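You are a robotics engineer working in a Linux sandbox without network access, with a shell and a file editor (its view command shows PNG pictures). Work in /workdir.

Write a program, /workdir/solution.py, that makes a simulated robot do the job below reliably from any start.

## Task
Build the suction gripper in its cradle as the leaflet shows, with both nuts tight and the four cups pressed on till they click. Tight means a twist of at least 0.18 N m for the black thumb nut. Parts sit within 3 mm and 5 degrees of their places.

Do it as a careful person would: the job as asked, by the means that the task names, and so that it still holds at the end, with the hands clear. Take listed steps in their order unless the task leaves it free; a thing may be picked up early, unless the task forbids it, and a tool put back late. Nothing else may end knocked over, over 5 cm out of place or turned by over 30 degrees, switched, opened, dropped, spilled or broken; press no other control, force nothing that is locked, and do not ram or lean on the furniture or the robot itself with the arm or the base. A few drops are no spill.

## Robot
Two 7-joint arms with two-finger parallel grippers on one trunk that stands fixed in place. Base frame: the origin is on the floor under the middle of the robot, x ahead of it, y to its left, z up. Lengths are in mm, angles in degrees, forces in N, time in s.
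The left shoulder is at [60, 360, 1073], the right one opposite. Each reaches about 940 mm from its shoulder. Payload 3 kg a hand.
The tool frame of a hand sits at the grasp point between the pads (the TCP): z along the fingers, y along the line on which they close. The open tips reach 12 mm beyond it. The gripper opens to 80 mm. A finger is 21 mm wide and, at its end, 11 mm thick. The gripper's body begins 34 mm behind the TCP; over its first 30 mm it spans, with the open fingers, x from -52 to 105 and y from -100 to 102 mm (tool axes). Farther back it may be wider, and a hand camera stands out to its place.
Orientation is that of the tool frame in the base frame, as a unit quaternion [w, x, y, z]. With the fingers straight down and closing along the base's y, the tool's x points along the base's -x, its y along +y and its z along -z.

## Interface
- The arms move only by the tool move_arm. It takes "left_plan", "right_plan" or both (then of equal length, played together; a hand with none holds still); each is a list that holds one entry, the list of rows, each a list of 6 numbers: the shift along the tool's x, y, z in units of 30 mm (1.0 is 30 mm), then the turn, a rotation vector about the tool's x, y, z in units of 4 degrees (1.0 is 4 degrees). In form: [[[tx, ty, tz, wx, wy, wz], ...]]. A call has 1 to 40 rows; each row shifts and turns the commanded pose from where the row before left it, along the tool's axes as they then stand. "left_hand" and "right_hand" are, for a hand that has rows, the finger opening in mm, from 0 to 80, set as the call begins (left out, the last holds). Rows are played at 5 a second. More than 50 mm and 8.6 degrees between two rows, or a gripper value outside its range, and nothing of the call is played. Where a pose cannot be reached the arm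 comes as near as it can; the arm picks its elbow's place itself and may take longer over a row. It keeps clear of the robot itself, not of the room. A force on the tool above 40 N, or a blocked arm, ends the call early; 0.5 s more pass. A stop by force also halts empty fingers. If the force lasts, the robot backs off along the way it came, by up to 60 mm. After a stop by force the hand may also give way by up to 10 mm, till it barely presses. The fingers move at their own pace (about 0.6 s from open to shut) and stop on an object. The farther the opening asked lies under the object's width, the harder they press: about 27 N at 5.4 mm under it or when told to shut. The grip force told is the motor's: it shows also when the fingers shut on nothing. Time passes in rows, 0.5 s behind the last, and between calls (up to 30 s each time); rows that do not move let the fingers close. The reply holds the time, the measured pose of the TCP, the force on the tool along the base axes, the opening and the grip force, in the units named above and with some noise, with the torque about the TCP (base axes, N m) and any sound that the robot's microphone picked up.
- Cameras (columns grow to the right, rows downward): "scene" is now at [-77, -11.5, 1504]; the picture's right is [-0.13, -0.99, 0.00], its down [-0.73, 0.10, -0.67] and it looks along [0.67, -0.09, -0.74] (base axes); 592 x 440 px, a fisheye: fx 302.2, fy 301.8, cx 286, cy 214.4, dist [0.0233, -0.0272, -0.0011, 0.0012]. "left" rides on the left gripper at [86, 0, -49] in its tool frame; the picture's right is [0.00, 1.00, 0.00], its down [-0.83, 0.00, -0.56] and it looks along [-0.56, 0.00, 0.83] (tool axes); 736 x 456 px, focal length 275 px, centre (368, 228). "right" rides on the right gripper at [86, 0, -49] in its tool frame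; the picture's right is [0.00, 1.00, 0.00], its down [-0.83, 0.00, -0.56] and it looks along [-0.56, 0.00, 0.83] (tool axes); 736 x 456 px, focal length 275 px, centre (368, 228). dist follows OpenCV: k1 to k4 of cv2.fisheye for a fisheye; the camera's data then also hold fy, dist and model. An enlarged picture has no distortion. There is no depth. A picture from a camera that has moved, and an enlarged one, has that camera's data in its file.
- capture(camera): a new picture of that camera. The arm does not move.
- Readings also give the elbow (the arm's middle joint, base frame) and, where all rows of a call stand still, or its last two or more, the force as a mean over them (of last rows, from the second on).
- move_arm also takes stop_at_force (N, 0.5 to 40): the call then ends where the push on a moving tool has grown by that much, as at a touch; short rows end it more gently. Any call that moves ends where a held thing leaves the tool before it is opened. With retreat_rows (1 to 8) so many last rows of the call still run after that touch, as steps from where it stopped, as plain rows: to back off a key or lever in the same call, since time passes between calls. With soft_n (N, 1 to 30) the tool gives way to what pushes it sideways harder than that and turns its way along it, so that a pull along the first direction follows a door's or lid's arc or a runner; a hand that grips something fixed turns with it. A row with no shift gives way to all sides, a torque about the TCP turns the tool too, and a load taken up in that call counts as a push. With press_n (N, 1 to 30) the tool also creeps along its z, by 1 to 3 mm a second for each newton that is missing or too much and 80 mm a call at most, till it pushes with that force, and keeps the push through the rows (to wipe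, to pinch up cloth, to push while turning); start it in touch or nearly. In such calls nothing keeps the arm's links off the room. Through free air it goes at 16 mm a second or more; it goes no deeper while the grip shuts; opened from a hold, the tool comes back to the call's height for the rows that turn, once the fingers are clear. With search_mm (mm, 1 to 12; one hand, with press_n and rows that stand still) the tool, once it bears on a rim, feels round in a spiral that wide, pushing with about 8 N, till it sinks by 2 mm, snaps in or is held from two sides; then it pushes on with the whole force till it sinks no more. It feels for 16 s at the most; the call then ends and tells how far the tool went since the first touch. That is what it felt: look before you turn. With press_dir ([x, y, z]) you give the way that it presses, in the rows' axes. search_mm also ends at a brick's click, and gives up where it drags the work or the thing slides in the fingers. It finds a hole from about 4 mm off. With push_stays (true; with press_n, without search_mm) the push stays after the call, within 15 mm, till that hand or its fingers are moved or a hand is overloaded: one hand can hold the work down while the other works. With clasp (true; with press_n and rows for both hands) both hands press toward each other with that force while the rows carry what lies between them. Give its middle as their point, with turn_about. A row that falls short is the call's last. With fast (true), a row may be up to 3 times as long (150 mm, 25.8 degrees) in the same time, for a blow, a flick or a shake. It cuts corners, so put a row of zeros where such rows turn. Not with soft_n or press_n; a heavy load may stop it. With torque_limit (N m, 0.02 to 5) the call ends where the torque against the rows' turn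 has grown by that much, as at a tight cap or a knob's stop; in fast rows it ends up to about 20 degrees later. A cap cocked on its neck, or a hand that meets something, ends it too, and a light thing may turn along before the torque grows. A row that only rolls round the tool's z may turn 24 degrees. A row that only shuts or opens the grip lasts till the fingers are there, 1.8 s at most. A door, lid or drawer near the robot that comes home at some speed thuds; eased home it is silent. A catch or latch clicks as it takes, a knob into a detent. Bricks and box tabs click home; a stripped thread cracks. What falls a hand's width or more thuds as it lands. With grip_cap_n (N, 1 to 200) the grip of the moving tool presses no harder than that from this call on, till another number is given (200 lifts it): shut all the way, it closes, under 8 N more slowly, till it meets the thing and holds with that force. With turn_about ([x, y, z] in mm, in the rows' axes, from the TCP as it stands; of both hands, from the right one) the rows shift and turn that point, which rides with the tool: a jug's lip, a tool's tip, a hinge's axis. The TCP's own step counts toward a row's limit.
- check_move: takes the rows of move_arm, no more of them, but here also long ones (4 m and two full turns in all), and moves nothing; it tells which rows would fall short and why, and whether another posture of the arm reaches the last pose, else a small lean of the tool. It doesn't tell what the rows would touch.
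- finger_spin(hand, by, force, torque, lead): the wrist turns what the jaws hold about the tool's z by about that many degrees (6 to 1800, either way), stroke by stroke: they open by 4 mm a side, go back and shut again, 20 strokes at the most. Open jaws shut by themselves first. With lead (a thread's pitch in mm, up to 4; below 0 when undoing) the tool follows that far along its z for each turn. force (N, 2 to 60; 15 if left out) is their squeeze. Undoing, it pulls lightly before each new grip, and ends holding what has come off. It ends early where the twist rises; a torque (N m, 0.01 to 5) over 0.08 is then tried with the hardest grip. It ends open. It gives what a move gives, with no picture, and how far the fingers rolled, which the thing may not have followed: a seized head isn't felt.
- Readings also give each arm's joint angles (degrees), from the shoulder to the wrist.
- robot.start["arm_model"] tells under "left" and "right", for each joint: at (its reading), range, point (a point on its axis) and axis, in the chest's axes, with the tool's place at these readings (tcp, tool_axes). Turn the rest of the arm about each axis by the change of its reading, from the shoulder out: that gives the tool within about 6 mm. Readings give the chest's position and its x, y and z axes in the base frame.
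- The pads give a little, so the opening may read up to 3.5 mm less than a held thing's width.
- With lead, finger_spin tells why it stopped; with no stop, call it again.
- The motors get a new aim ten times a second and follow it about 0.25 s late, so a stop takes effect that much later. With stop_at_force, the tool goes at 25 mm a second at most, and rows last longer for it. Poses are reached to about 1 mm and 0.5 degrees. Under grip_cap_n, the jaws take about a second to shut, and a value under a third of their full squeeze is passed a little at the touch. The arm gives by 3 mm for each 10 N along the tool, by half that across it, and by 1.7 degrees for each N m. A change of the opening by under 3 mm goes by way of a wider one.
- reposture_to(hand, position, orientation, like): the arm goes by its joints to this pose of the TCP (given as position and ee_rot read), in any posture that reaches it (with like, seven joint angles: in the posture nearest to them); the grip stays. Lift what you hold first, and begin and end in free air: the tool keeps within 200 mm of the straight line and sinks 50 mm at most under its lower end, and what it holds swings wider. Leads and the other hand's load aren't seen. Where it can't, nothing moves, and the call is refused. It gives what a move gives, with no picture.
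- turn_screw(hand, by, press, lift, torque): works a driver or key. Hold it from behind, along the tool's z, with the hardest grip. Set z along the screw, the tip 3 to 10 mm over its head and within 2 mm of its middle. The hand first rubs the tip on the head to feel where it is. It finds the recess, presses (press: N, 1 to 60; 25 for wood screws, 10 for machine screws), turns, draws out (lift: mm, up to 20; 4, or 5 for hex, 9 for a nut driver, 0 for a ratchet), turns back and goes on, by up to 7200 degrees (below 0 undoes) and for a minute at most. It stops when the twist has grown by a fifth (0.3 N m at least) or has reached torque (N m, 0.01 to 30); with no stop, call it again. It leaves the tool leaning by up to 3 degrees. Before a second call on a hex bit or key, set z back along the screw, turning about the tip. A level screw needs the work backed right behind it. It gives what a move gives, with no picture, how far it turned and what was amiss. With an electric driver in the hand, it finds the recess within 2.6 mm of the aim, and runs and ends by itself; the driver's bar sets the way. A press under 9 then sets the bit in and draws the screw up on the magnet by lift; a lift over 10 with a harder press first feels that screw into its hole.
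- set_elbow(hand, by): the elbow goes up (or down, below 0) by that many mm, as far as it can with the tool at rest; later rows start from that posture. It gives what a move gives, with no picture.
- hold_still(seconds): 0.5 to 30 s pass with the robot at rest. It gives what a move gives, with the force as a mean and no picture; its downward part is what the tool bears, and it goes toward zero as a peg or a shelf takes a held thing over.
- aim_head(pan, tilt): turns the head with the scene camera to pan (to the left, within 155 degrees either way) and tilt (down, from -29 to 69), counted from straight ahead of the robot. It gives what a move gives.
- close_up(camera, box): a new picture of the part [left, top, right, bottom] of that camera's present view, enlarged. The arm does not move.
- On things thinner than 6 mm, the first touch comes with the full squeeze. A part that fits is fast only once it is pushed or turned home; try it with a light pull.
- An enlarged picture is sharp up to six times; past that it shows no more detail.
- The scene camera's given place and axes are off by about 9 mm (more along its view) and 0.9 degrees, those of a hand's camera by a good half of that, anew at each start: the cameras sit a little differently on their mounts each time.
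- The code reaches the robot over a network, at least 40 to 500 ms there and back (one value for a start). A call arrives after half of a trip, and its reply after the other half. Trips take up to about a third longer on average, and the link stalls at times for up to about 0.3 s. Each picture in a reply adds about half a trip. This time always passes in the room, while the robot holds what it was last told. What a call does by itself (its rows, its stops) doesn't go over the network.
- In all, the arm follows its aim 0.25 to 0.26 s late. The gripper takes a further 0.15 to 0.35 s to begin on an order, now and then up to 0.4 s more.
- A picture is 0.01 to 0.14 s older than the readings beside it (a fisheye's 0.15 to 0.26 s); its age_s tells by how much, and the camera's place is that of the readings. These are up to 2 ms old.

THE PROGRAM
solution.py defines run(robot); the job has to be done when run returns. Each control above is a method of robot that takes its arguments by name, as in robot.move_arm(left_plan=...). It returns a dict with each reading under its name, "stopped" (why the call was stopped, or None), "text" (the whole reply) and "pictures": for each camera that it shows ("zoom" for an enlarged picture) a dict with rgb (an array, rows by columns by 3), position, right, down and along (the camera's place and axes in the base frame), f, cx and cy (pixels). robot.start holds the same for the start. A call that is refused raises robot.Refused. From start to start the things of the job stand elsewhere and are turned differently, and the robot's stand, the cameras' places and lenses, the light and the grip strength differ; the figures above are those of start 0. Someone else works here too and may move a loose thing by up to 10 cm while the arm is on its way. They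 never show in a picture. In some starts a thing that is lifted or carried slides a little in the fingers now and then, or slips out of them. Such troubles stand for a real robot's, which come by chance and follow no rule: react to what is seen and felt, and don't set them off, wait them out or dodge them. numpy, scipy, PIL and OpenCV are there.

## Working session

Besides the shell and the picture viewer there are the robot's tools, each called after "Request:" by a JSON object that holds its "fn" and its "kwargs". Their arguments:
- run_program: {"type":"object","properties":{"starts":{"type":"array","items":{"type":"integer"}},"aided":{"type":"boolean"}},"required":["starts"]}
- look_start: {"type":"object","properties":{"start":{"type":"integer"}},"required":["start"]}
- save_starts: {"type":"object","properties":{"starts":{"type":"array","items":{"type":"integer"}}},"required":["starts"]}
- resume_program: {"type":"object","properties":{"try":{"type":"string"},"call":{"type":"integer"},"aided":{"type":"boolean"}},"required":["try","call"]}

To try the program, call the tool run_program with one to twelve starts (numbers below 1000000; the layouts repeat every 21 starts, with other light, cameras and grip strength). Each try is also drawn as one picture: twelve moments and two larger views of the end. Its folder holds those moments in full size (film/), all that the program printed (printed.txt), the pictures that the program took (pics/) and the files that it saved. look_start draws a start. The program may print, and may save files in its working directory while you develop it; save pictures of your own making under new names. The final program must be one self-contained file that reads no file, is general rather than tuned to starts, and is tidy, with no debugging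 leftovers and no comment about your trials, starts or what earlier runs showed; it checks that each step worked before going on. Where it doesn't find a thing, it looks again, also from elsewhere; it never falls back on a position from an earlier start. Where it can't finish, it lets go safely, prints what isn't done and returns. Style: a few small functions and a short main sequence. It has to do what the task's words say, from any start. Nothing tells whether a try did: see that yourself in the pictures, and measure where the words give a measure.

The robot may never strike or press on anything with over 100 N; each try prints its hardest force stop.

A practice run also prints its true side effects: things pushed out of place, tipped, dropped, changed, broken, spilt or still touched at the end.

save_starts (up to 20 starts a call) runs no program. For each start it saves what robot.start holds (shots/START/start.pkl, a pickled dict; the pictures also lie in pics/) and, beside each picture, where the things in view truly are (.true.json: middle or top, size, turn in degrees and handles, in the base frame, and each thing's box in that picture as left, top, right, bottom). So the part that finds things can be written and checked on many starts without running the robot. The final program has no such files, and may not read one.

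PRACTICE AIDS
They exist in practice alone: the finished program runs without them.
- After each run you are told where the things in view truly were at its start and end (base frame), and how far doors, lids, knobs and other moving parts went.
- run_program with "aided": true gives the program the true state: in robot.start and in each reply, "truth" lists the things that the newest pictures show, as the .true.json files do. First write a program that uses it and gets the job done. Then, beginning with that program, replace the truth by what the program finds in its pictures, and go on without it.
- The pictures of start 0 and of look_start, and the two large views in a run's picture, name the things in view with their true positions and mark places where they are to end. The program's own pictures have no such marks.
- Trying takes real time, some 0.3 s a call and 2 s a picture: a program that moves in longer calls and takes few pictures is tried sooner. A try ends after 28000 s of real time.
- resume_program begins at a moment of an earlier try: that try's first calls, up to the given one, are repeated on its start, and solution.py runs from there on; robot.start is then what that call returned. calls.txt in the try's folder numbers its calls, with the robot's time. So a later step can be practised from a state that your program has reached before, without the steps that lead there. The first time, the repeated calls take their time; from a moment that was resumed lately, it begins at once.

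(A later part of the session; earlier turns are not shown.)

```bash
cd /workdir; ls; ls dev dev/src; diff -r dev/src dev/src_028 | head -300
```

```text
__pycache__
dev
pics
runs
shots
solution.py
start0
dev:
M10.npy
build.sh
cal5.pkl
debug.py
exp
exp.py
gather.py
lg.sh
lib0.py
loadtest.py
loctest.py
m0.npy
mont.py
mosaic.py
offline.py
pic.py
plantest.py
raketest.py
recall.py
recall2.py
replay.py
src
src_017
src_018
src_019
src_024
src_025b
src_028
src_v0
sub.py
sum.sh
surveytest.py

dev/src:
10_base.py
15_parts.py
20_view.py
25_see.py
28_bench.py
30_hand.py
40_plan.py
50_look.py
60_steps.py
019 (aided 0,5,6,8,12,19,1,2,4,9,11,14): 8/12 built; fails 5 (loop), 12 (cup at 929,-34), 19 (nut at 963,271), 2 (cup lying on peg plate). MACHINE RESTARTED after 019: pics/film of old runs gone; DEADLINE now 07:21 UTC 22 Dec
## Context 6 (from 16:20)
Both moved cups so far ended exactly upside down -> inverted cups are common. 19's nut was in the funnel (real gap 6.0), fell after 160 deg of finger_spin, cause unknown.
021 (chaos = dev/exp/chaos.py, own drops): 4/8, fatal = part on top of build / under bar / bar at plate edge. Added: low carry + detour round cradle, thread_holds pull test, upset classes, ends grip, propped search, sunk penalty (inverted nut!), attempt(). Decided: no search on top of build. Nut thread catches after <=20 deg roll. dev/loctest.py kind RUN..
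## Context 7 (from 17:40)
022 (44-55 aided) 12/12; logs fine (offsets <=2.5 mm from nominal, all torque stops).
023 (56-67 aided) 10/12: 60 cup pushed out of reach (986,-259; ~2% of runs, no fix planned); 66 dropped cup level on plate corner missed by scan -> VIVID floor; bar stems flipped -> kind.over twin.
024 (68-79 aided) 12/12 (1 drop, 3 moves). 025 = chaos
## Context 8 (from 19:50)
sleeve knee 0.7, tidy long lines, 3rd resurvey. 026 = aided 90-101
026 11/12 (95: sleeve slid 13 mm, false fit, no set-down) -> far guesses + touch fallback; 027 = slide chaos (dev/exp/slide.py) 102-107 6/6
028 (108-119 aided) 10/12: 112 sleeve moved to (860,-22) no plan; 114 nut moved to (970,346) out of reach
diff -r dev/src/10_base.py dev/src_028/10_base.py
14c14
< from scipy.ndimage import binary_opening, distance_transform_edt, maximum_filter
---
> from scipy.ndimage import distance_transform_edt, maximum_filter
diff -r dev/src/28_bench.py dev/src_028/28_bench.py
48c48
<         """Whether a point is on the bench, and before or beside the leaflet."""
---
>         """Whether a point is in the part of the bench where things are laid out."""
50c50
<         return -195 < x < (255 if abs(y) < 225 else 335) and abs(y) < 640
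---
>         return -195 < x < 255 and abs(y) < 640
66,67c66
<             unknown = binary_opening(behind & ~self.bare, np.ones((9, 9)))      # thin streaks are the wood's grain
<             heights += np.minimum(2 * self.CELL * distance_transform_edt(unknown), 280)
---
>             heights += np.minimum(2 * self.CELL * distance_transform_edt(behind & ~self.bare), 280)
diff -r dev/src/30_hand.py dev/src_028/30_hand.py
15d14
< OPEN = 80
168c167
<         front = self.load.held.apply(self.load.kind.points) if self.load else np.vstack(fingers(OPEN))
---
>         front = self.load.held.apply(self.load.kind.points) if self.load else np.vstack(fingers(80))
217c216
<         self.travel(self.viewpoint(target, distance, around, lean), opening=OPEN)
---
>         self.travel(self.viewpoint(target, distance, around, lean), opening=80)
diff -r dev/src/40_plan.py dev/src_028/40_plan.py
7,10c7,8
< # What to do with a part: it goes to a seat or to a bare spot, or it is a bar that makes a stroke.
< Plan = namedtuple("Plan", "effort hand part hold seat spot stroke", defaults=[None] * 3)
< # A way to sweep a far part nearer: a row of poses of the bar that does it.
< Stroke = namedtuple("Stroke", "effort part bars")
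---
> # What to do with a part: it goes to a seat, or else to a bare spot.
> Plan = namedtuple("Plan", "effort hand part hold seat spot")
100c98
<                 yield Plan(effort, hand, part, hold, seat=seat)
---
>                 yield Plan(effort, hand, part, hold, seat, None)
124c122
<         best = easiest(Plan(hold.effort + onto_spot(hand, hold, spot, now)[0], hand, part, hold, spot=spot)
---
>         best = easiest(Plan(hold.effort + onto_spot(hand, hold, spot, now)[0], hand, part, hold, None, spot)
140,168d137
< def strokes(hand, part, ground):
<     """The free ways in which a bar that reaches out aslant from the hand can sweep the part nearer."""
<     for side, slant, overlap in product((-1, 1), range(15, 80, 8), (25, 12)):
<         R = turn("z", bearing(hand.shoulder - part.middle) + side * slant)
<         push = -side * R[:, 1]
<         behind = ((part.middle - part.points) @ push).max() + 18
<         start = Pose(np.r_[part.middle[:2], TABLE + 4] + (75 - overlap) * R[:, 0] - behind * push, R)
<         shifts = Pose(np.outer(np.arange(0, 130, 7), push), turn("z", np.zeros(19)))
<         swept = np.vstack([start.apply(BAR.points * (1.05, 1.4, 1)), part.points + 4 * UP])
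<         free = np.cumprod(ground.clearance(shifts.spread(swept))[0] > 0).sum()
<         gain = np.diff(hand.slack(part.middle + shifts.p[[1, max(free - 1, 1)]], DOWN))[0]
<         if gain > 12:
<             yield Stroke(-3 * min(gain, 70) - overlap, part, shifts.pick(slice(free)) @ start)
< 
< 
< def rake_plans(hands, part):
<     """The ways to fetch a part that no hand can reach, with a loose bar held by one stem."""
<     bench = hands[0].bench
<     if any(holds(hand, part, bench.ground(*bench.loose)) for hand in hands):
<         return
<     for hand, bar in product(hands, (bar for bar in bench.loose if bar.kind is BAR and bar.tilt < 15)):
<         around, beyond = bench.ground(bar), bench.ground(bar, part)
<         ways = (hold_by(hand, bar, around, Grip(pose(60, 0, 30, yaw), 8), lean)
<                 for yaw, lean in product(range(0, 360, 15), (-42, -30, -18, 18, 30, 42)))
<         for hold, stroke in product(filter(None, ways), strokes(hand, part, beyond)):
<             effort = hand.effort(stroke.bars @ hold.held.inverse(), hold.width, around).max()
<             yield Plan(effort + hold.effort + stroke.effort, hand, bar, hold, stroke=stroke)
< 
< 
186c155
<     Awkward parts are moved first, while what is built is still low and a bar is at hand.
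---
>     Awkward parts are moved first, while what is built is still low.
190,192c159
<     hard = [part for part in bench.loose if awkward(hands, part)]
<     return (first(relay_plan(hands, part, part.kind.seats) for part in hard)
<             or first(easiest(rake_plans(hands, part)) for part in hard)
---
>     return (first(relay_plan(hands, part, part.kind.seats) for part in bench.loose if awkward(hands, part))
diff -r dev/src/60_steps.py dev/src_028/60_steps.py
26c26
<         hand.play([STILL] * 2, opening=min(hand.reading("opening") + GAP, OPEN), goal=hand.aim)
---
>         hand.play([STILL] * 2, opening=min(hand.reading("opening") + GAP, 80), goal=hand.aim)
45,57d44
< def sweep(hand, stroke):
<     """Lower the held bar behind a far part and draw it along."""
<     tools, part = stroke.bars @ hand.load.held.inverse(), stroke.part
<     hand.travel(tools.pick(0).raised(40))
<     hand.feel(tools.pick(0), 5, 3)
<     hand.feel(tools.pick(-1), 4, 6)
<     shift = (hand.pose.p - tools.p[1]) * (1, 1, 0)
<     log("swept", shift, hand.pose.p - tools.p[-1], hand.reading("contact_force"), hand.reply["stopped"])
<     hand.bench.forget(part)
<     hand.bench.loose.append(Part(part.kind, Pose(part.pose.p + shift, part.pose.R)))
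<     hand.move(hand.pose.raised(40), step=8)
< 
< 
261,266c248,249
<     log("PLAN", part.kind.name, hand.name, plan.seat or ("RAKE" if plan.stroke else plan.spot[:2]), "from %d,%d t%d e%d lean%d roll%d slack%d open%d" % (*part.middle[:2], part.tilt, plan.effort, tilt(-plan.hold.tool.R[:, 2]), hand.roll(*plan.hold.tool), hand.slack(*plan.hold.tool), plan.hold.opening))
<     if plan.stroke:
<         grasp(hand, part, plan.hold)
<         sweep(hand, plan.stroke)
<         set_down(hand, bare_spots(hand, part.middle, hand.bench.ground()))
<     elif not plan.seat:
---
>     log("PLAN", part.kind.name, hand.name, plan.seat or plan.spot[:2], "from %d,%d t%d e%d lean%d roll%d slack%d open%d" % (*part.middle[:2], part.tilt, plan.effort, tilt(-plan.hold.tool.R[:, 2]), hand.roll(*plan.hold.tool), hand.slack(*plan.hold.tool), plan.hold.opening))
>     if not plan.seat:
```

```bash
cd /workdir; cat dev/src/10_base.py dev/src/15_parts.py dev/src/20_view.py dev/src/25_see.py
```

```text
"""Build the suction gripper in its cradle: bars, thumb nuts, sleeves, cups.

The hand cameras are calibrated on the cradle's screws. Parts are found by colour and
measured by fitting their outlines. Each one is taken with a grip that keeps the hand
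clear of everything else, measured again in the fingers and felt onto its pin. A part
that lies over, or that no hand can bring to its place in one go, is first stood on bare wood.
"""
from collections import namedtuple
from itertools import islice, product

import cv2
import numpy as np
from scipy.linalg import block_diag
from scipy.ndimage import binary_opening, distance_transform_edt, maximum_filter
from scipy.optimize import least_squares
from scipy.sparse.csgraph import shortest_path
from scipy.spatial.transform import Rotation

TABLE = 740.0                       # height of the bench top
UP = np.array([0.0, 0.0, 1.0])
DOWN = np.diag([-1.0, 1.0, -1.0])   # fingers straight down, camera toward the robot


class Failed(Exception):
    """A step did not work, and may be tried again."""


class GaveUp(Exception):
    """The job can't be finished."""


# ---------------------------------------------------------------- geometry

def rotation(vector):
    return Rotation.from_rotvec(vector, degrees=True).as_matrix()


def turn(axis, degrees):
    return rotation(np.multiply.outer(degrees, np.eye(3)["xyz".index(axis)]))


def unit(v):
    return v / np.maximum(np.linalg.norm(v, axis=-1, keepdims=True), 1e-9)


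def swing(a, b):
    """The rotation vector of the shortest turn from the direction a to b."""
    axis = np.cross(a, b)
    return unit(axis) * np.degrees(np.arctan2(np.linalg.norm(axis), a @ b))


def bearing(v):
    return np.degrees(np.arctan2(v[..., 1], v[..., 0]))


def tilt(direction):
    return np.degrees(np.arccos(np.clip(direction[..., 2], -1, 1)))


def ramp(value, low, high):
    return np.clip((value - low) / (high - low), 0, 1)


def grid(*axes):
    return np.stack(np.meshgrid(*axes, indexing="ij"), -1).astype(float)


def slab(*ranges, spacing=7):
    """Points that fill a box."""
    return grid(*(np.linspace(a, b, int(np.ceil((b - a) / spacing)) + 1) for a, b in ranges)).reshape(-1, 3)


def column(x, y, radius, low, high):
    """The corners of an upright post."""
    a = np.linspace(0, 2 * np.pi, 12, endpoint=False)
    return np.vstack([np.c_[x + radius * np.cos(a), y + radius * np.sin(a), z + 0 * a] for z in (low, high)])


def line(a, b, spacing):
    """Points along a line, and the stretch that each stands for."""
    count = int(np.linalg.norm(b - a) / spacing) + 1
    return a + np.outer((np.arange(count) + 0.5) / count, b - a), np.tile((b - a) / count, (count, 1))


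class Pose(namedtuple("Pose", "p R")):
    """A place and axes, or a row of them; a @ b chains two poses."""

    def __matmul__(self, other):
        return Pose(self.p + (self.R @ other.p[..., None])[..., 0], self.R @ other.R)

    def inverse(self):
        return Pose(-self.R.T @ self.p, self.R.T)

    def apply(self, points):
        return np.asarray(points, float) @ self.R.T + self.p

    def spread(self, points):
        """The points, as they lie at each of a row of poses."""
        return points @ self.R.swapaxes(1, 2) + self.p[:, None]

    def pick(self, index):
        return Pose(self.p[index], self.R[index])

    def raised(self, by):
        return Pose(self.p + np.multiply.outer(by, UP), self.R)

    def way_to(self, other):
        """The shift and the rotation vector that lead to another pose, in base axes."""
        turned = Rotation.from_matrix(other.R @ self.R.swapaxes(-1, -2)).as_rotvec(degrees=True)
        return np.concatenate([other.p - self.p, turned], -1)

    def moved(self, way):
        return Pose(self.p + way[:3], rotation(way[3:]) @ self.R)


def pose(x, y, z, yaw=0.0):
    return Pose(np.array([x, y, z], float), turn("z", yaw))


# ---------------------------------------------------------------- the parts

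class Lathe:
    """A solid of revolution about z, from its outer and inner (radius, height) profiles."""

    def __init__(self, outer, inner, holes=(), x=0.0):
        self.outer, self.inner, self.centre = np.array(outer, float), np.array(inner, float), np.array([x, 0, 0])
        self.rings = [*outer, *holes]

    def contains(self, points):
        r, z = np.hypot(points[..., 0] - self.centre[0], points[..., 1]), points[..., 2]
        outer = np.interp(z, self.outer[:, 1], self.outer[:, 0], left=0, right=0)
        return (r < outer - 0.25) & (r > np.interp(z, self.inner[:, 1], self.inner[:, 0]) + 0.1)

    def edges(self, eye):
        """Points on the rings and on the outline of the walls, with the stretch that each stands for."""
        eye = eye - self.centre
        for r, z in self.rings:
            a = np.linspace(0, 2 * np.pi, int(16 + 2 * r), endpoint=False)
            yield (np.c_[r * np.cos(a), r * np.sin(a), z + 0 * a] + self.centre,
                   np.c_[-np.sin(a), np.cos(a), 0 * a] * max(r * a[1], 1.5))
        for (r0, z0), (r1, z1) in zip(self.outer, self.outer[1:]):
            c = (r0 + (r1 - r0) / (z1 - z0) * (eye[2] - z0)) / (np.hypot(eye[0], eye[1]) + 1e-9)
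            for a in np.arctan2(eye[1], eye[0]) + np.arccos(c) * np.array([-1, 1]) if abs(c) < 1 else ():
                ends = np.array([[r * np.cos(a), r * np.sin(a), z] for r, z in ((r0, z0), (r1, z1))])
                yield line(*(ends + self.centre), 1.5)


class Block:
    """A box that stands on the origin."""

    def __init__(self, *size):
        self.half = np.array(size) / 2

    def contains(self, points):
        return (np.abs(points - self.half * UP) < self.half - 0.2).all(-1)

    def edges(self, eye):
        corners = (grid(*[(-1, 1)] * 3).reshape(-1, 3) + UP) * self.half
        for i, k in product(range(8), (1, 2, 4)):
            if not i & k:
                yield line(corners[i], corners[i + k], 4)


class Shape:
    """A thing made of solids, with its origin in the middle of its underside."""

    def __init__(self, pieces):
        self.pieces = pieces
        self.hulls = [np.vstack([points for points, _ in piece.edges(1e4 * UP)]) for piece in pieces]
        self.points = np.vstack(self.hulls)
        self.height = self.points[:, 2].max()
        self.middle = self.height / 2 * UP
        self.radius = np.linalg.norm(self.points - self.middle, axis=1).max()

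    def crosses(self, points, rays, steps):
        """Whether the ray from each point passes through the thing, in its own axes."""
        sight = points[:, None] + rays[:, None] * steps[:, None]
        return np.any([piece.contains(sight).any(1) for piece in self.pieces], 0)

    def outline(self, where, view, pieces=None):
        """The edge points that the camera sees, the directions across them and their lengths."""
        eye = where.inverse().apply(view.camera.p)
        points, stretches = map(np.vstack, zip(*(e for piece in self.pieces[:pieces] for e in piece.edges(eye))))
        rays = unit(eye - points)
        across = np.cross(rays, stretches)
        length = np.linalg.norm(across, axis=1)
        seen = ~self.crosses(points, rays, np.geomspace(0.6, 40, 30)) & (length > 0.3)
        return where.apply(points[seen]), unit(across[seen]) @ where.R.T, length[seen]


def stud(height):
    return Lathe([(3, 0), (3, height - 1), (2, height)], [(-1, 0)])


def stem(low, high, x=0.0):
    return Lathe([(4, low), (4, high - 2), (2.6, high)], [(-1, 0)], x=x)


Grip = namedtuple("Grip", "pose width")     # where the pads take a part, and how wide it is there


class Kind(Shape):
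    """A kind of part.

    colour: a measure of red, green and blue, relative to the bench's, and the range in which it tells the part
    rests: the tilts at which it can lie; symmetry: the turn about its axis after which it is the same
    grips: the first is the one by which it goes onto its pin; lean: how far the fingers may lean then
    seats: its places in the cradle; pin: what stands above such a place
    """

    def __init__(self, name, pieces, colour, rests, symmetry, grips, lean, seats, pin):
        super().__init__(pieces)
        self.name, self.colour, self.rests, self.seats, self.pin = name, colour, rests, seats, Shape([pin])
        self.grips, self.width, self.lean = grips, grips[0].width, lean
        body = self.hulls[0][:, 2].max()
        self.ends = Grip(Pose(body / 2 * UP, turn("x", 90)), body)
        self.over = Pose(body * UP, DOWN)       # turns its body upside down in its place
        self.spins = Pose(np.zeros(3), turn("z", np.arange(0, 360, symmetry)))

    def likeness(self, colours):
        """How much these colours, relative to the wood's, are the part's: 0 and 1 are the ends of the telling range."""
        measure, low, high = self.colour
        return (measure(*np.moveaxis(colours + 0.018, -1, 0)) - low) / (high - low)

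    def fallen(self, R):
        """How far the part, turned by R, is from standing upright; a sleeve stands on either end."""
        angle = tilt(R[..., 2])
        return np.minimum(angle, 180 - angle) if self is SLEEVE else angle

    def upset(self, R):
        """The quarter turns that it takes to stand it up."""
        return np.digitize(self.fallen(R), (35, 125))

    def resting(self, R, x, y, floor):
        """The part turned by R, with its middle over x, y and its lowest point on the floor."""
        place = (np.array([x, y, 0]) - R @ self.middle) * (1, 1, 0)
        return Pose(place, R).raised(floor - (R[..., 2, :] @ self.points.T).min(-1))

    def released(self, where):
        """The pose in which it comes to rest on the bench when it is let go there."""
        axis = where.R[:, 2]
        rest = turn("z", bearing(axis)) @ turn("y", min(self.rests, key=lambda rest: abs(rest - tilt(axis)))) @ UP
        return self.resting(rotation(swing(axis, rest)) @ where.R, *where.apply(self.middle)[:2], TABLE)


class Part:
    """A part of some kind, where it was seen and how well."""
    DOUBTFUL, SURE, MEASURED = 0.25, 0.5, 1.0

    def __init__(self, kind, where, score=SURE):
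        self.kind, self.pose, self.score, self.handy = kind, where, score, False
        self.middle, self.points = where.apply(kind.middle), where.apply(kind.points)
        self.tilt, self.upset = kind.fallen(where.R), kind.upset(where.R)

    def covers(self, other):
        return np.linalg.norm((self.points - other.middle)[:, :2], axis=1).min() < 0.4 * other.kind.width + 3


# The cradle with the beam, from its middle on the bench.
PLATE = np.array([84.0, 115.0, 8.0])
SCREWS = np.array([(x, y, 8.9) for x in (-74.5, 74.5) for y in (-104.5, 104.5)] + [(0, -13, 44.6), (0, 13, 44.6)])
STUDS = [(0, -78), (0, 78)]
STEMS = [(x, y) for x in (-60, 60) for _, y in STUDS]
FIXTURES = ([slab((-15, 15), (-97, 97), (33, 49)), column(0, 0, 38, 8, 16), column(0, 0, 22, 8, 35)]
            + [column(x, y, 9, 8, 44) for x, y in STEMS] + [column(x, y, 4, 44, 64) for x, y in STUDS]
            + [slab((-24, 24), (y - 7, y + 7), (8, 42)) for y in (-47, 47)])
AROUND = grid((-100, -60, 0, 60, 100), (-135, -78, 78, 135), [0]).reshape(-1, 3)
# The plates on which a part may stand: the cradle's, and the two with pegs that are screwed on beside it.
PLATES = [grid((x - a, x + a), (y - b, y + b), [PLATE[2]]).reshape(-1, 3)
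          for x, y, a, b in ((0, 0, *PLATE[:2]), (80, 260, 50, 50), (70, -280, 60, 60))]
PEGS = [column(x + i * a, y + j * a, 3.5, 8, 17)
        for x, y, a in ((80, 260, 30), (70, -280, 38)) for i, j in product((-1, 1), repeat=2)]

BAR = Kind("cup bar",
           pieces=[Block(150, 22, 12), Lathe([(4, 11.9), (4, 12)], [(5, 0)]), stem(12, 40, -60), stem(12, 40, 60)],
           colour=(lambda r, g, b: np.log(b / r), 0.8, 1.15), rests=(0, 90, 104), symmetry=180,
           grips=[Grip(pose(0, 0, 15), 22), Grip(pose(60, 0, 30, -90), 8), Grip(pose(60, 0, 30, 90), 8)], lean=10,
           seats=[(*xy, 44) for xy in STUDS], pin=stud(19))
NUT = Kind("thumb nut",
           pieces=[Lathe([(7.5, 0), (7.5, 6.7), (13.5, 6.8), (13.1, 17)], [(3.3, 0)], [(3.3, 0), (3.3, 17)])],
           colour=(lambda r, g, b: -np.log(np.maximum(r, b * 0.7)), 0.55, 1.3), rests=(0, 45, 90, 180), symmetry=15,
           grips=[Grip(pose(0, 0, 17), 27), Grip(Pose(2 * UP, DOWN), 27)], lean=0,
           seats=[(*xy, 56) for xy in STUDS], pin=stud(7))
SLEEVE = Kind("sleeve",
              pieces=[Lathe([(8, 0), (8, 18)], [(4.5, 0)], [(4.5, 0), (4.5, 18)])],
              colour=(lambda r, g, b: 0.45 - np.abs(np.log(b / r) - 0.45) + np.log(np.minimum(r / 0.7, 1)), 0.05, 0.25),
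              rests=(0, 90, 180), symmetry=15,
              grips=[Grip(pose(0, 0, 15), 16), Grip(Pose(3 * UP, DOWN), 16)], lean=20,
              seats=[(*xy, 56) for xy in STEMS], pin=stem(0, 28))
CUP = Kind("cup",
           pieces=[Lathe([(9, 0), (9, 12.5), (13.5, 17), (10, 21.2), (19, 30.5), (19, 31.5)],
                         [(4, 0), (4, 10), (2.5, 22), (17, 31.5)], [(4, 0), (2.5, 22)])],
           colour=(lambda r, g, b: np.log(r / g), 0.35, 0.65), rests=(0, 70, 180), symmetry=15,
           grips=[Grip(pose(0, 0, 27), 38), Grip(Pose(9 * UP, DOWN), 27)], lean=20,
           seats=[(*xy, 74) for xy in STEMS], pin=stem(0, 10))
KINDS = (BAR, NUT, SLEEVE, CUP)     # in the leaflet's order
VIVID = (BAR, CUP)                  # nothing else on the bench has their colours

# ---------------------------------------------------------------- pictures

def camera_pose(picture):
    axes = np.array([picture["right"], picture["down"], picture["along"]]).T
    return Pose(np.array(picture["position"]), Rotation.from_matrix(axes).as_matrix())


class View:
    """A picture, with its camera's pose corrected by the error of the mount."""

    def __init__(self, picture, given, mount):
        self.image = picture["rgb"].astype(np.float32)
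        self.f, self.centre = picture["f"], np.array([picture["cx"], picture["cy"]]) - 0.5
        self.given, self.wood = given, None
        self.remount(mount)

    def remount(self, mount):
        self.camera = self.given @ Pose(mount[:3], rotation(mount[3:]))

    def pixels(self, points):
        q = self.camera.inverse().apply(points)
        return q[..., :2] / np.maximum(q[..., 2:], 1.0) * self.f + self.centre

    def sample(self, points):
        """The colours at a 2-D array of points in the room; nan where the picture tells nothing."""
        uv = self.pixels(points).astype(np.float32)
        return cv2.remap(self.image, uv[..., 0], uv[..., 1], cv2.INTER_LINEAR, borderValue=(np.nan,) * 3)

    def blank(self, points):
        """Leave out the part of the picture that these points span."""
        hull = cv2.convexHull(np.rint(self.pixels(points)).astype(np.int32))
        cv2.fillConvexPoly(self.image, hull, (np.nan,) * 3)


def wood_pixels(view):
    r, g, b = view.image.transpose(2, 0, 1)
    return view.image[(g > 1.15 * b) & (r > 0.9 * g) & (r < 1.35 * g) & (g > 50)]


def top_view(view, middle, half, cell, z):
    """The picture laid onto a level plane: the plane's points and their colours."""
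    steps = np.arange(-half, half + cell / 2, cell)
    points = grid(middle[0] + steps, middle[1] + steps, [z])[:, :, 0]
    return points, view.sample(points)


def find_cradle(view):
    """The cradle's rough pose, as a dark rectangle of its size amid wood; or None."""
    points, colours = top_view(view, (750, 0), 450, 4, TABLE + PLATE[2])
    dark = np.nan_to_num(ramp((colours / view.wood)[..., 0], 0.7, 0.45) - 0.5).astype(np.float32)
    spots = grid(*[np.arange(-170, 171, 4)] * 2, [0])[:, :, 0]
    best = (0.5, None)
    for yaw in range(-90, 90, 3):
        local = np.abs(spots @ turn("z", yaw))
        outside = (local - PLATE)[..., :2].max(-1)
        inner, outer = (outside < 0) & (local[..., 0] > 45), (outside > 0) & (outside < 25)
        match = cv2.filter2D(dark, -1, inner / inner.sum() - outer / outer.sum(), borderType=cv2.BORDER_CONSTANT)
        if match.max() > best[0]:
            best = (match.max(), pose(*points.reshape(-1, 3)[match.argmax()][:2], TABLE, yaw))
    return best[1]


def screw_match(view, near, within):
    """Points around a place, and how much each looks like the dark socket of a screw."""
    points, colours = top_view(view, near, within + 3.2, 0.2, near[2])
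    radius = np.linalg.norm(grid(*[np.arange(-16, 17) * 0.2] * 2), axis=-1)
    grey = np.nan_to_num(colours.mean(-1))
    match = cv2.matchTemplate(grey, ramp(radius, 1.4, 2).astype(np.float32), cv2.TM_CCOEFF_NORMED,
                              mask=(radius < 3.3).astype(np.float32))
    contrast = cv2.blur(grey, (25, 25)) - cv2.blur(grey, (9, 9))
    return points[16:-16, 16:-16], np.where(np.abs(match) <= 1, match, 0) * (contrast[16:-16, 16:-16] > 8)


def find_screws(view, cradle, within):
    """The number and pixel of each of the cradle's screws that the view shows."""
    maps = [screw_match(view, screw, within) for screw in cradle.apply(SCREWS)]
    votes = sum(maximum_filter(ramp(match, 0.6, 0.9), 41) for _, match in maps)
    i, j = np.unravel_index(cv2.blur(votes, (21, 21)).argmax(), votes.shape)
    window = np.s_[max(i - 30, 0):i + 31, max(j - 30, 0):j + 31]
    for number, (points, match) in enumerate(maps):
        if match[window].max() > 0.8:
            weight = np.maximum(match[window] - match[window].max() + 0.05, 0)
            yield number, view.pixels(np.tensordot(weight, points[window], 2) / weight.sum())


def calibrate(views, rough):
    """The error of the camera's mount and the cradle's pose, from the screws in several views; None if too few show."""
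    def unpack(x):
        for view in views:
            view.remount(x[:6])
        return rough @ pose(*x[6:])

    def errors(x):
        screws = unpack(x).apply(SCREWS)
        return np.concatenate([view.pixels(screws[i]) - pixel for view, i, pixel in seen] + [x / 30])

    x = np.zeros(10)
    for within in (45, 4):
        cradle = unpack(x)
        seen = [(view, *screw) for view in views for screw in find_screws(view, cradle, within)]
        for scale in (10, 2, 0.5):
            x = least_squares(errors, x, loss="cauchy", f_scale=scale).x
    if (np.abs(errors(x)[:-10]).reshape(-1, 2).max(1) < 1.2).sum() < 3 * len(views):
        return np.zeros(6), None
    return x[:6], unpack(x)


def edge_offsets(view, points, across, reach):
    """How far the nearest clear edge lies from each point, and how clear it is (0 to 1)."""
    pixel = np.linalg.norm(points[0] - view.camera.p) / view.f
    step = max(reach / 12, pixel / 2)
    width = int(np.ceil(max(0.2, pixel) / step))
    count = int(np.ceil(reach / step)) + 1
    offsets = np.arange(-count - width, count + width + 1) * step
    along = np.cross(across, unit(points - view.camera.p))
    lines = points[:, None] + across[:, None] * offsets[:, None]
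    shade = np.log(np.mean([view.sample(lines + along[:, None] * s) for s in (-0.35, 0, 0.35)], 0) + 20)
    contrast = np.nan_to_num(np.linalg.norm(shade[:, 2 * width:] - shade[:, :-2 * width], axis=-1))
    before, peak, after = contrast[:, :-2], contrast[:, 1:-1], contrast[:, 2:]
    summit = np.clip((after - before) / (4 * peak - 2 * (before + after) + 1e-6), -0.5, 0.5)
    offsets = offsets[width + 1:-width - 1] + step * summit
    clear = np.tanh(peak / 0.2) * (peak >= before) * (peak > after)
    pick = np.arange(len(points)), (clear * np.exp(-(offsets / reach) ** 2)).argmax(1)
    return offsets[pick], clear[pick]


def fit(kind, where, views, play, reaches=(3, 2, 1.2, 0.8, 0.6, 0.6)):
    """Move the part's outline onto the edges in the views; returns how well it fits, and the pose.

    play is how far the part may be from where it is thought: a 6 x 6 matrix whose
    columns are its shifts (mm) and turns about its middle (degrees), in base axes.
    """
    stiffness, moved = np.linalg.inv(play), np.zeros(6)
    for reach in reaches:
        middle, lines = where.apply(kind.middle), []
        for view in views:
            points, across, length = kind.outline(where, view)
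            lines.append(np.c_[across, np.radians(np.cross(points - middle, across)), length,
                               np.c_[edge_offsets(view, points, across, reach)]])
        lines = np.vstack(lines)
        slope, (length, offset, clear), step = lines[:, :6], lines[:, 6:].T, np.zeros(6)
        for _ in range(4):
            weight = clear * np.sqrt(length / 2) / (1 + ((offset - slope @ step) / (0.3 * reach)) ** 2) / reach
            step = np.linalg.lstsq(np.vstack([slope * weight[:, None], stiffness]),
                                   np.r_[offset * weight, -stiffness @ moved], rcond=None)[0]
        moved += step
        R = rotation(step[3:]) @ where.R
        where = Pose(middle + step[:3] - R @ kind.middle, R)
    return np.average(clear * np.exp(-((offset - slope @ step) / 0.5) ** 2), weights=length), where


def best_fit(kind, guesses, views, play):
    """The best fit from any of the guesses, where those that lie far from the first count a little less."""
    def merit(found):
        return found[0] - 0.015 * np.linalg.norm(np.linalg.solve(play, guesses[0].way_to(found[1])))

    rough = sorted((fit(kind, guess, views, play, (1.2,)) for guess in guesses), key=merit)
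    return max((fit(kind, where, views, play, (1.2, 0.8, 0.6, 0.6)) for _, where in rough[-4:]), key=merit)


def search(kind, guesses, view, within):
    """Slide each guess across the picture; the three whose outlines meet the most edges."""
    middle = guesses[0].apply(kind.middle)
    ray = unit(middle - view.camera.p)
    axes = (rotation(swing(view.camera.R[:, 2], ray)) @ view.camera.R)[:, :2]
    cell, half = 0.5, int(2 * (kind.radius + within + 12))
    patch = view.sample(middle + grid(*[np.arange(-half, half + 1) * cell] * 2) @ axes.T)
    shade = cv2.GaussianBlur(np.log(patch + 20), (7, 7), 1.2)
    slopes = np.nan_to_num(np.stack(np.gradient(shade, axis=(0, 1)), -1))
    slope = np.take_along_axis(slopes, (slopes ** 2).sum(-1).argmax(-1)[..., None, None], 2)[:, :, 0]
    slope = slope[..., 0] + 1j * slope[..., 1]
    field = np.exp(2j * np.angle(slope)) * np.tanh(np.abs(slope) / 0.04)
    shifts = grid(*[np.arange(-2 * within, 2 * within + 1, 2)] * 2).reshape(-1, 2).astype(int)
    ranked = []
    for guess in guesses:
        points, across, length = kind.outline(guess, view)
        rays = points - view.camera.p
        spots = (rays * ((middle - view.camera.p) @ ray / (rays @ ray))[:, None]) @ axes / cell + half
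        spots = np.clip(np.rint(spots).astype(int) + shifts[:, None], 0, 2 * half)
        wanted = np.exp(-2j * np.angle(across @ axes @ [1, 1j]))
        match = (field[spots[..., 0], spots[..., 1]] * wanted).real @ length / length.sum()
        shift = axes @ shifts[match.argmax()] * cell
        ranked.append((match.max(), Pose(guess.p + shift - ray * shift[2] / ray[2], guess.R)))
    return [guess for _, guess in sorted(ranked, key=lambda r: -r[0])[:3]]


def stands_out(kind, where, view):
    """The share of the silhouette along which the inside has more of the part's colour than the outside."""
    points, across, length = kind.outline(where, view, pieces=1)
    sides = points + across * np.array([1.3, -1.3])[:, None, None]
    rays = unit(view.camera.p - points) @ where.R
    inside = np.array([kind.crosses(where.inverse().apply(side), rays, np.arange(-30, 30.0)) for side in sides])
    like = kind.likeness(view.sample(sides) / view.wood)
    sign = inside[0] * 1 - inside[1]
    better = ramp(np.nan_to_num((like[0] - like[1]) * sign), 0, 0.2) * (np.where(inside[0], *like) > -0.5)
    return np.average(better, weights=length * np.abs(sign) + 1e-6)


def candidates(kind, view, middle, half):
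    """Places on a point's level where the picture has a patch of the kind's colour, with the headings to try."""
    level = middle[2] + min(kind.hulls[0][:, 2].mean() + 2, 16)
    points, colours = top_view(view, middle, half + kind.radius + 20, 2, level)
    like = np.nan_to_num(ramp(kind.likeness(colours / view.wood), 0, 1)).astype(np.float32)
    if kind is BAR:
        count, labels = cv2.connectedComponents(cv2.dilate((like > 0.5).astype(np.uint8), np.ones((5, 5))))
        for label in range(1, count):
            blob = points[(labels == label) & (like > 0.5)]
            if len(blob) > 300:
                (x, y), (a, b), angle = cv2.minAreaRect(blob[:, :2].astype(np.float32))
                yield (x, y), [angle + 90 * (a < b) + flip for flip in (0, 180)]
        return
    size = kind.width / 7
    blobs = cv2.GaussianBlur(like, None, size) - cv2.GaussianBlur(like, None, 2 * size)
    peaks = (blobs == maximum_filter(blobs, int(3 * size))) & (blobs > 0.06)
    peaks &= (np.abs(points - middle)[..., :2] <= half + 10).all(-1)
    for point in points[peaks][np.argsort(-blobs[peaks])[:10]]:
        yield point[:2], range(0, 360, 20)


RESTING = np.diag([10, 10, 4, 3, 3, 10.0])      # the play of a part that lies free,
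PROPPED = np.diag([10, 10, 4, 10, 10, 10.0])    # and of one that leans on something


def identify(kind, view, place, headings, rests, play):
    """The part, tilted as one of the rests, that best explains the picture at a place."""
    guesses = [kind.resting(turn("z", heading) @ turn("x", rest), *place)
               for rest in rests for heading in (headings if rest % 180 else headings[:1])]
    fits = [fit(kind, guess, [view], play) for guess in search(kind, guesses, view, 12)]
    score, where = max(fits, key=lambda found: found[0])
    if kind is not BAR:
        score *= stands_out(kind, where, view)
    return Part(kind, where, score * (0.85 if rests[0] else 1))


def find_parts(kind, view, middle, half, tilts, play=RESTING, least=Part.DOUBTFUL, enough=1.0):
    """The parts of that kind that the view shows around a point and on its level, trying groups of tilts in turn."""
    for place, headings in candidates(kind, view, middle, half):
        for rests in tilts:
            part = identify(kind, view, (*place, middle[2] + 2), headings, rests, play)
            if part.score >= least:
                yield part
            if part.score > enough:
                break


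def distinct(parts):
    """The best of those findings of a kind that claim the same place; a glimpse on top of another kind is doubtful."""
    kept = []
    for part in sorted(parts, key=lambda part: (part.score < Part.MEASURED, part.kind not in VIVID, -part.score)):
        rivals = [other.kind for other in kept if part.covers(other) or other.covers(part)]
        if rivals and part.score < Part.MEASURED:
            part.score = min(part.score, Part.DOUBTFUL)
        if part.kind not in rivals:
            kept.append(part)
    return kept
```

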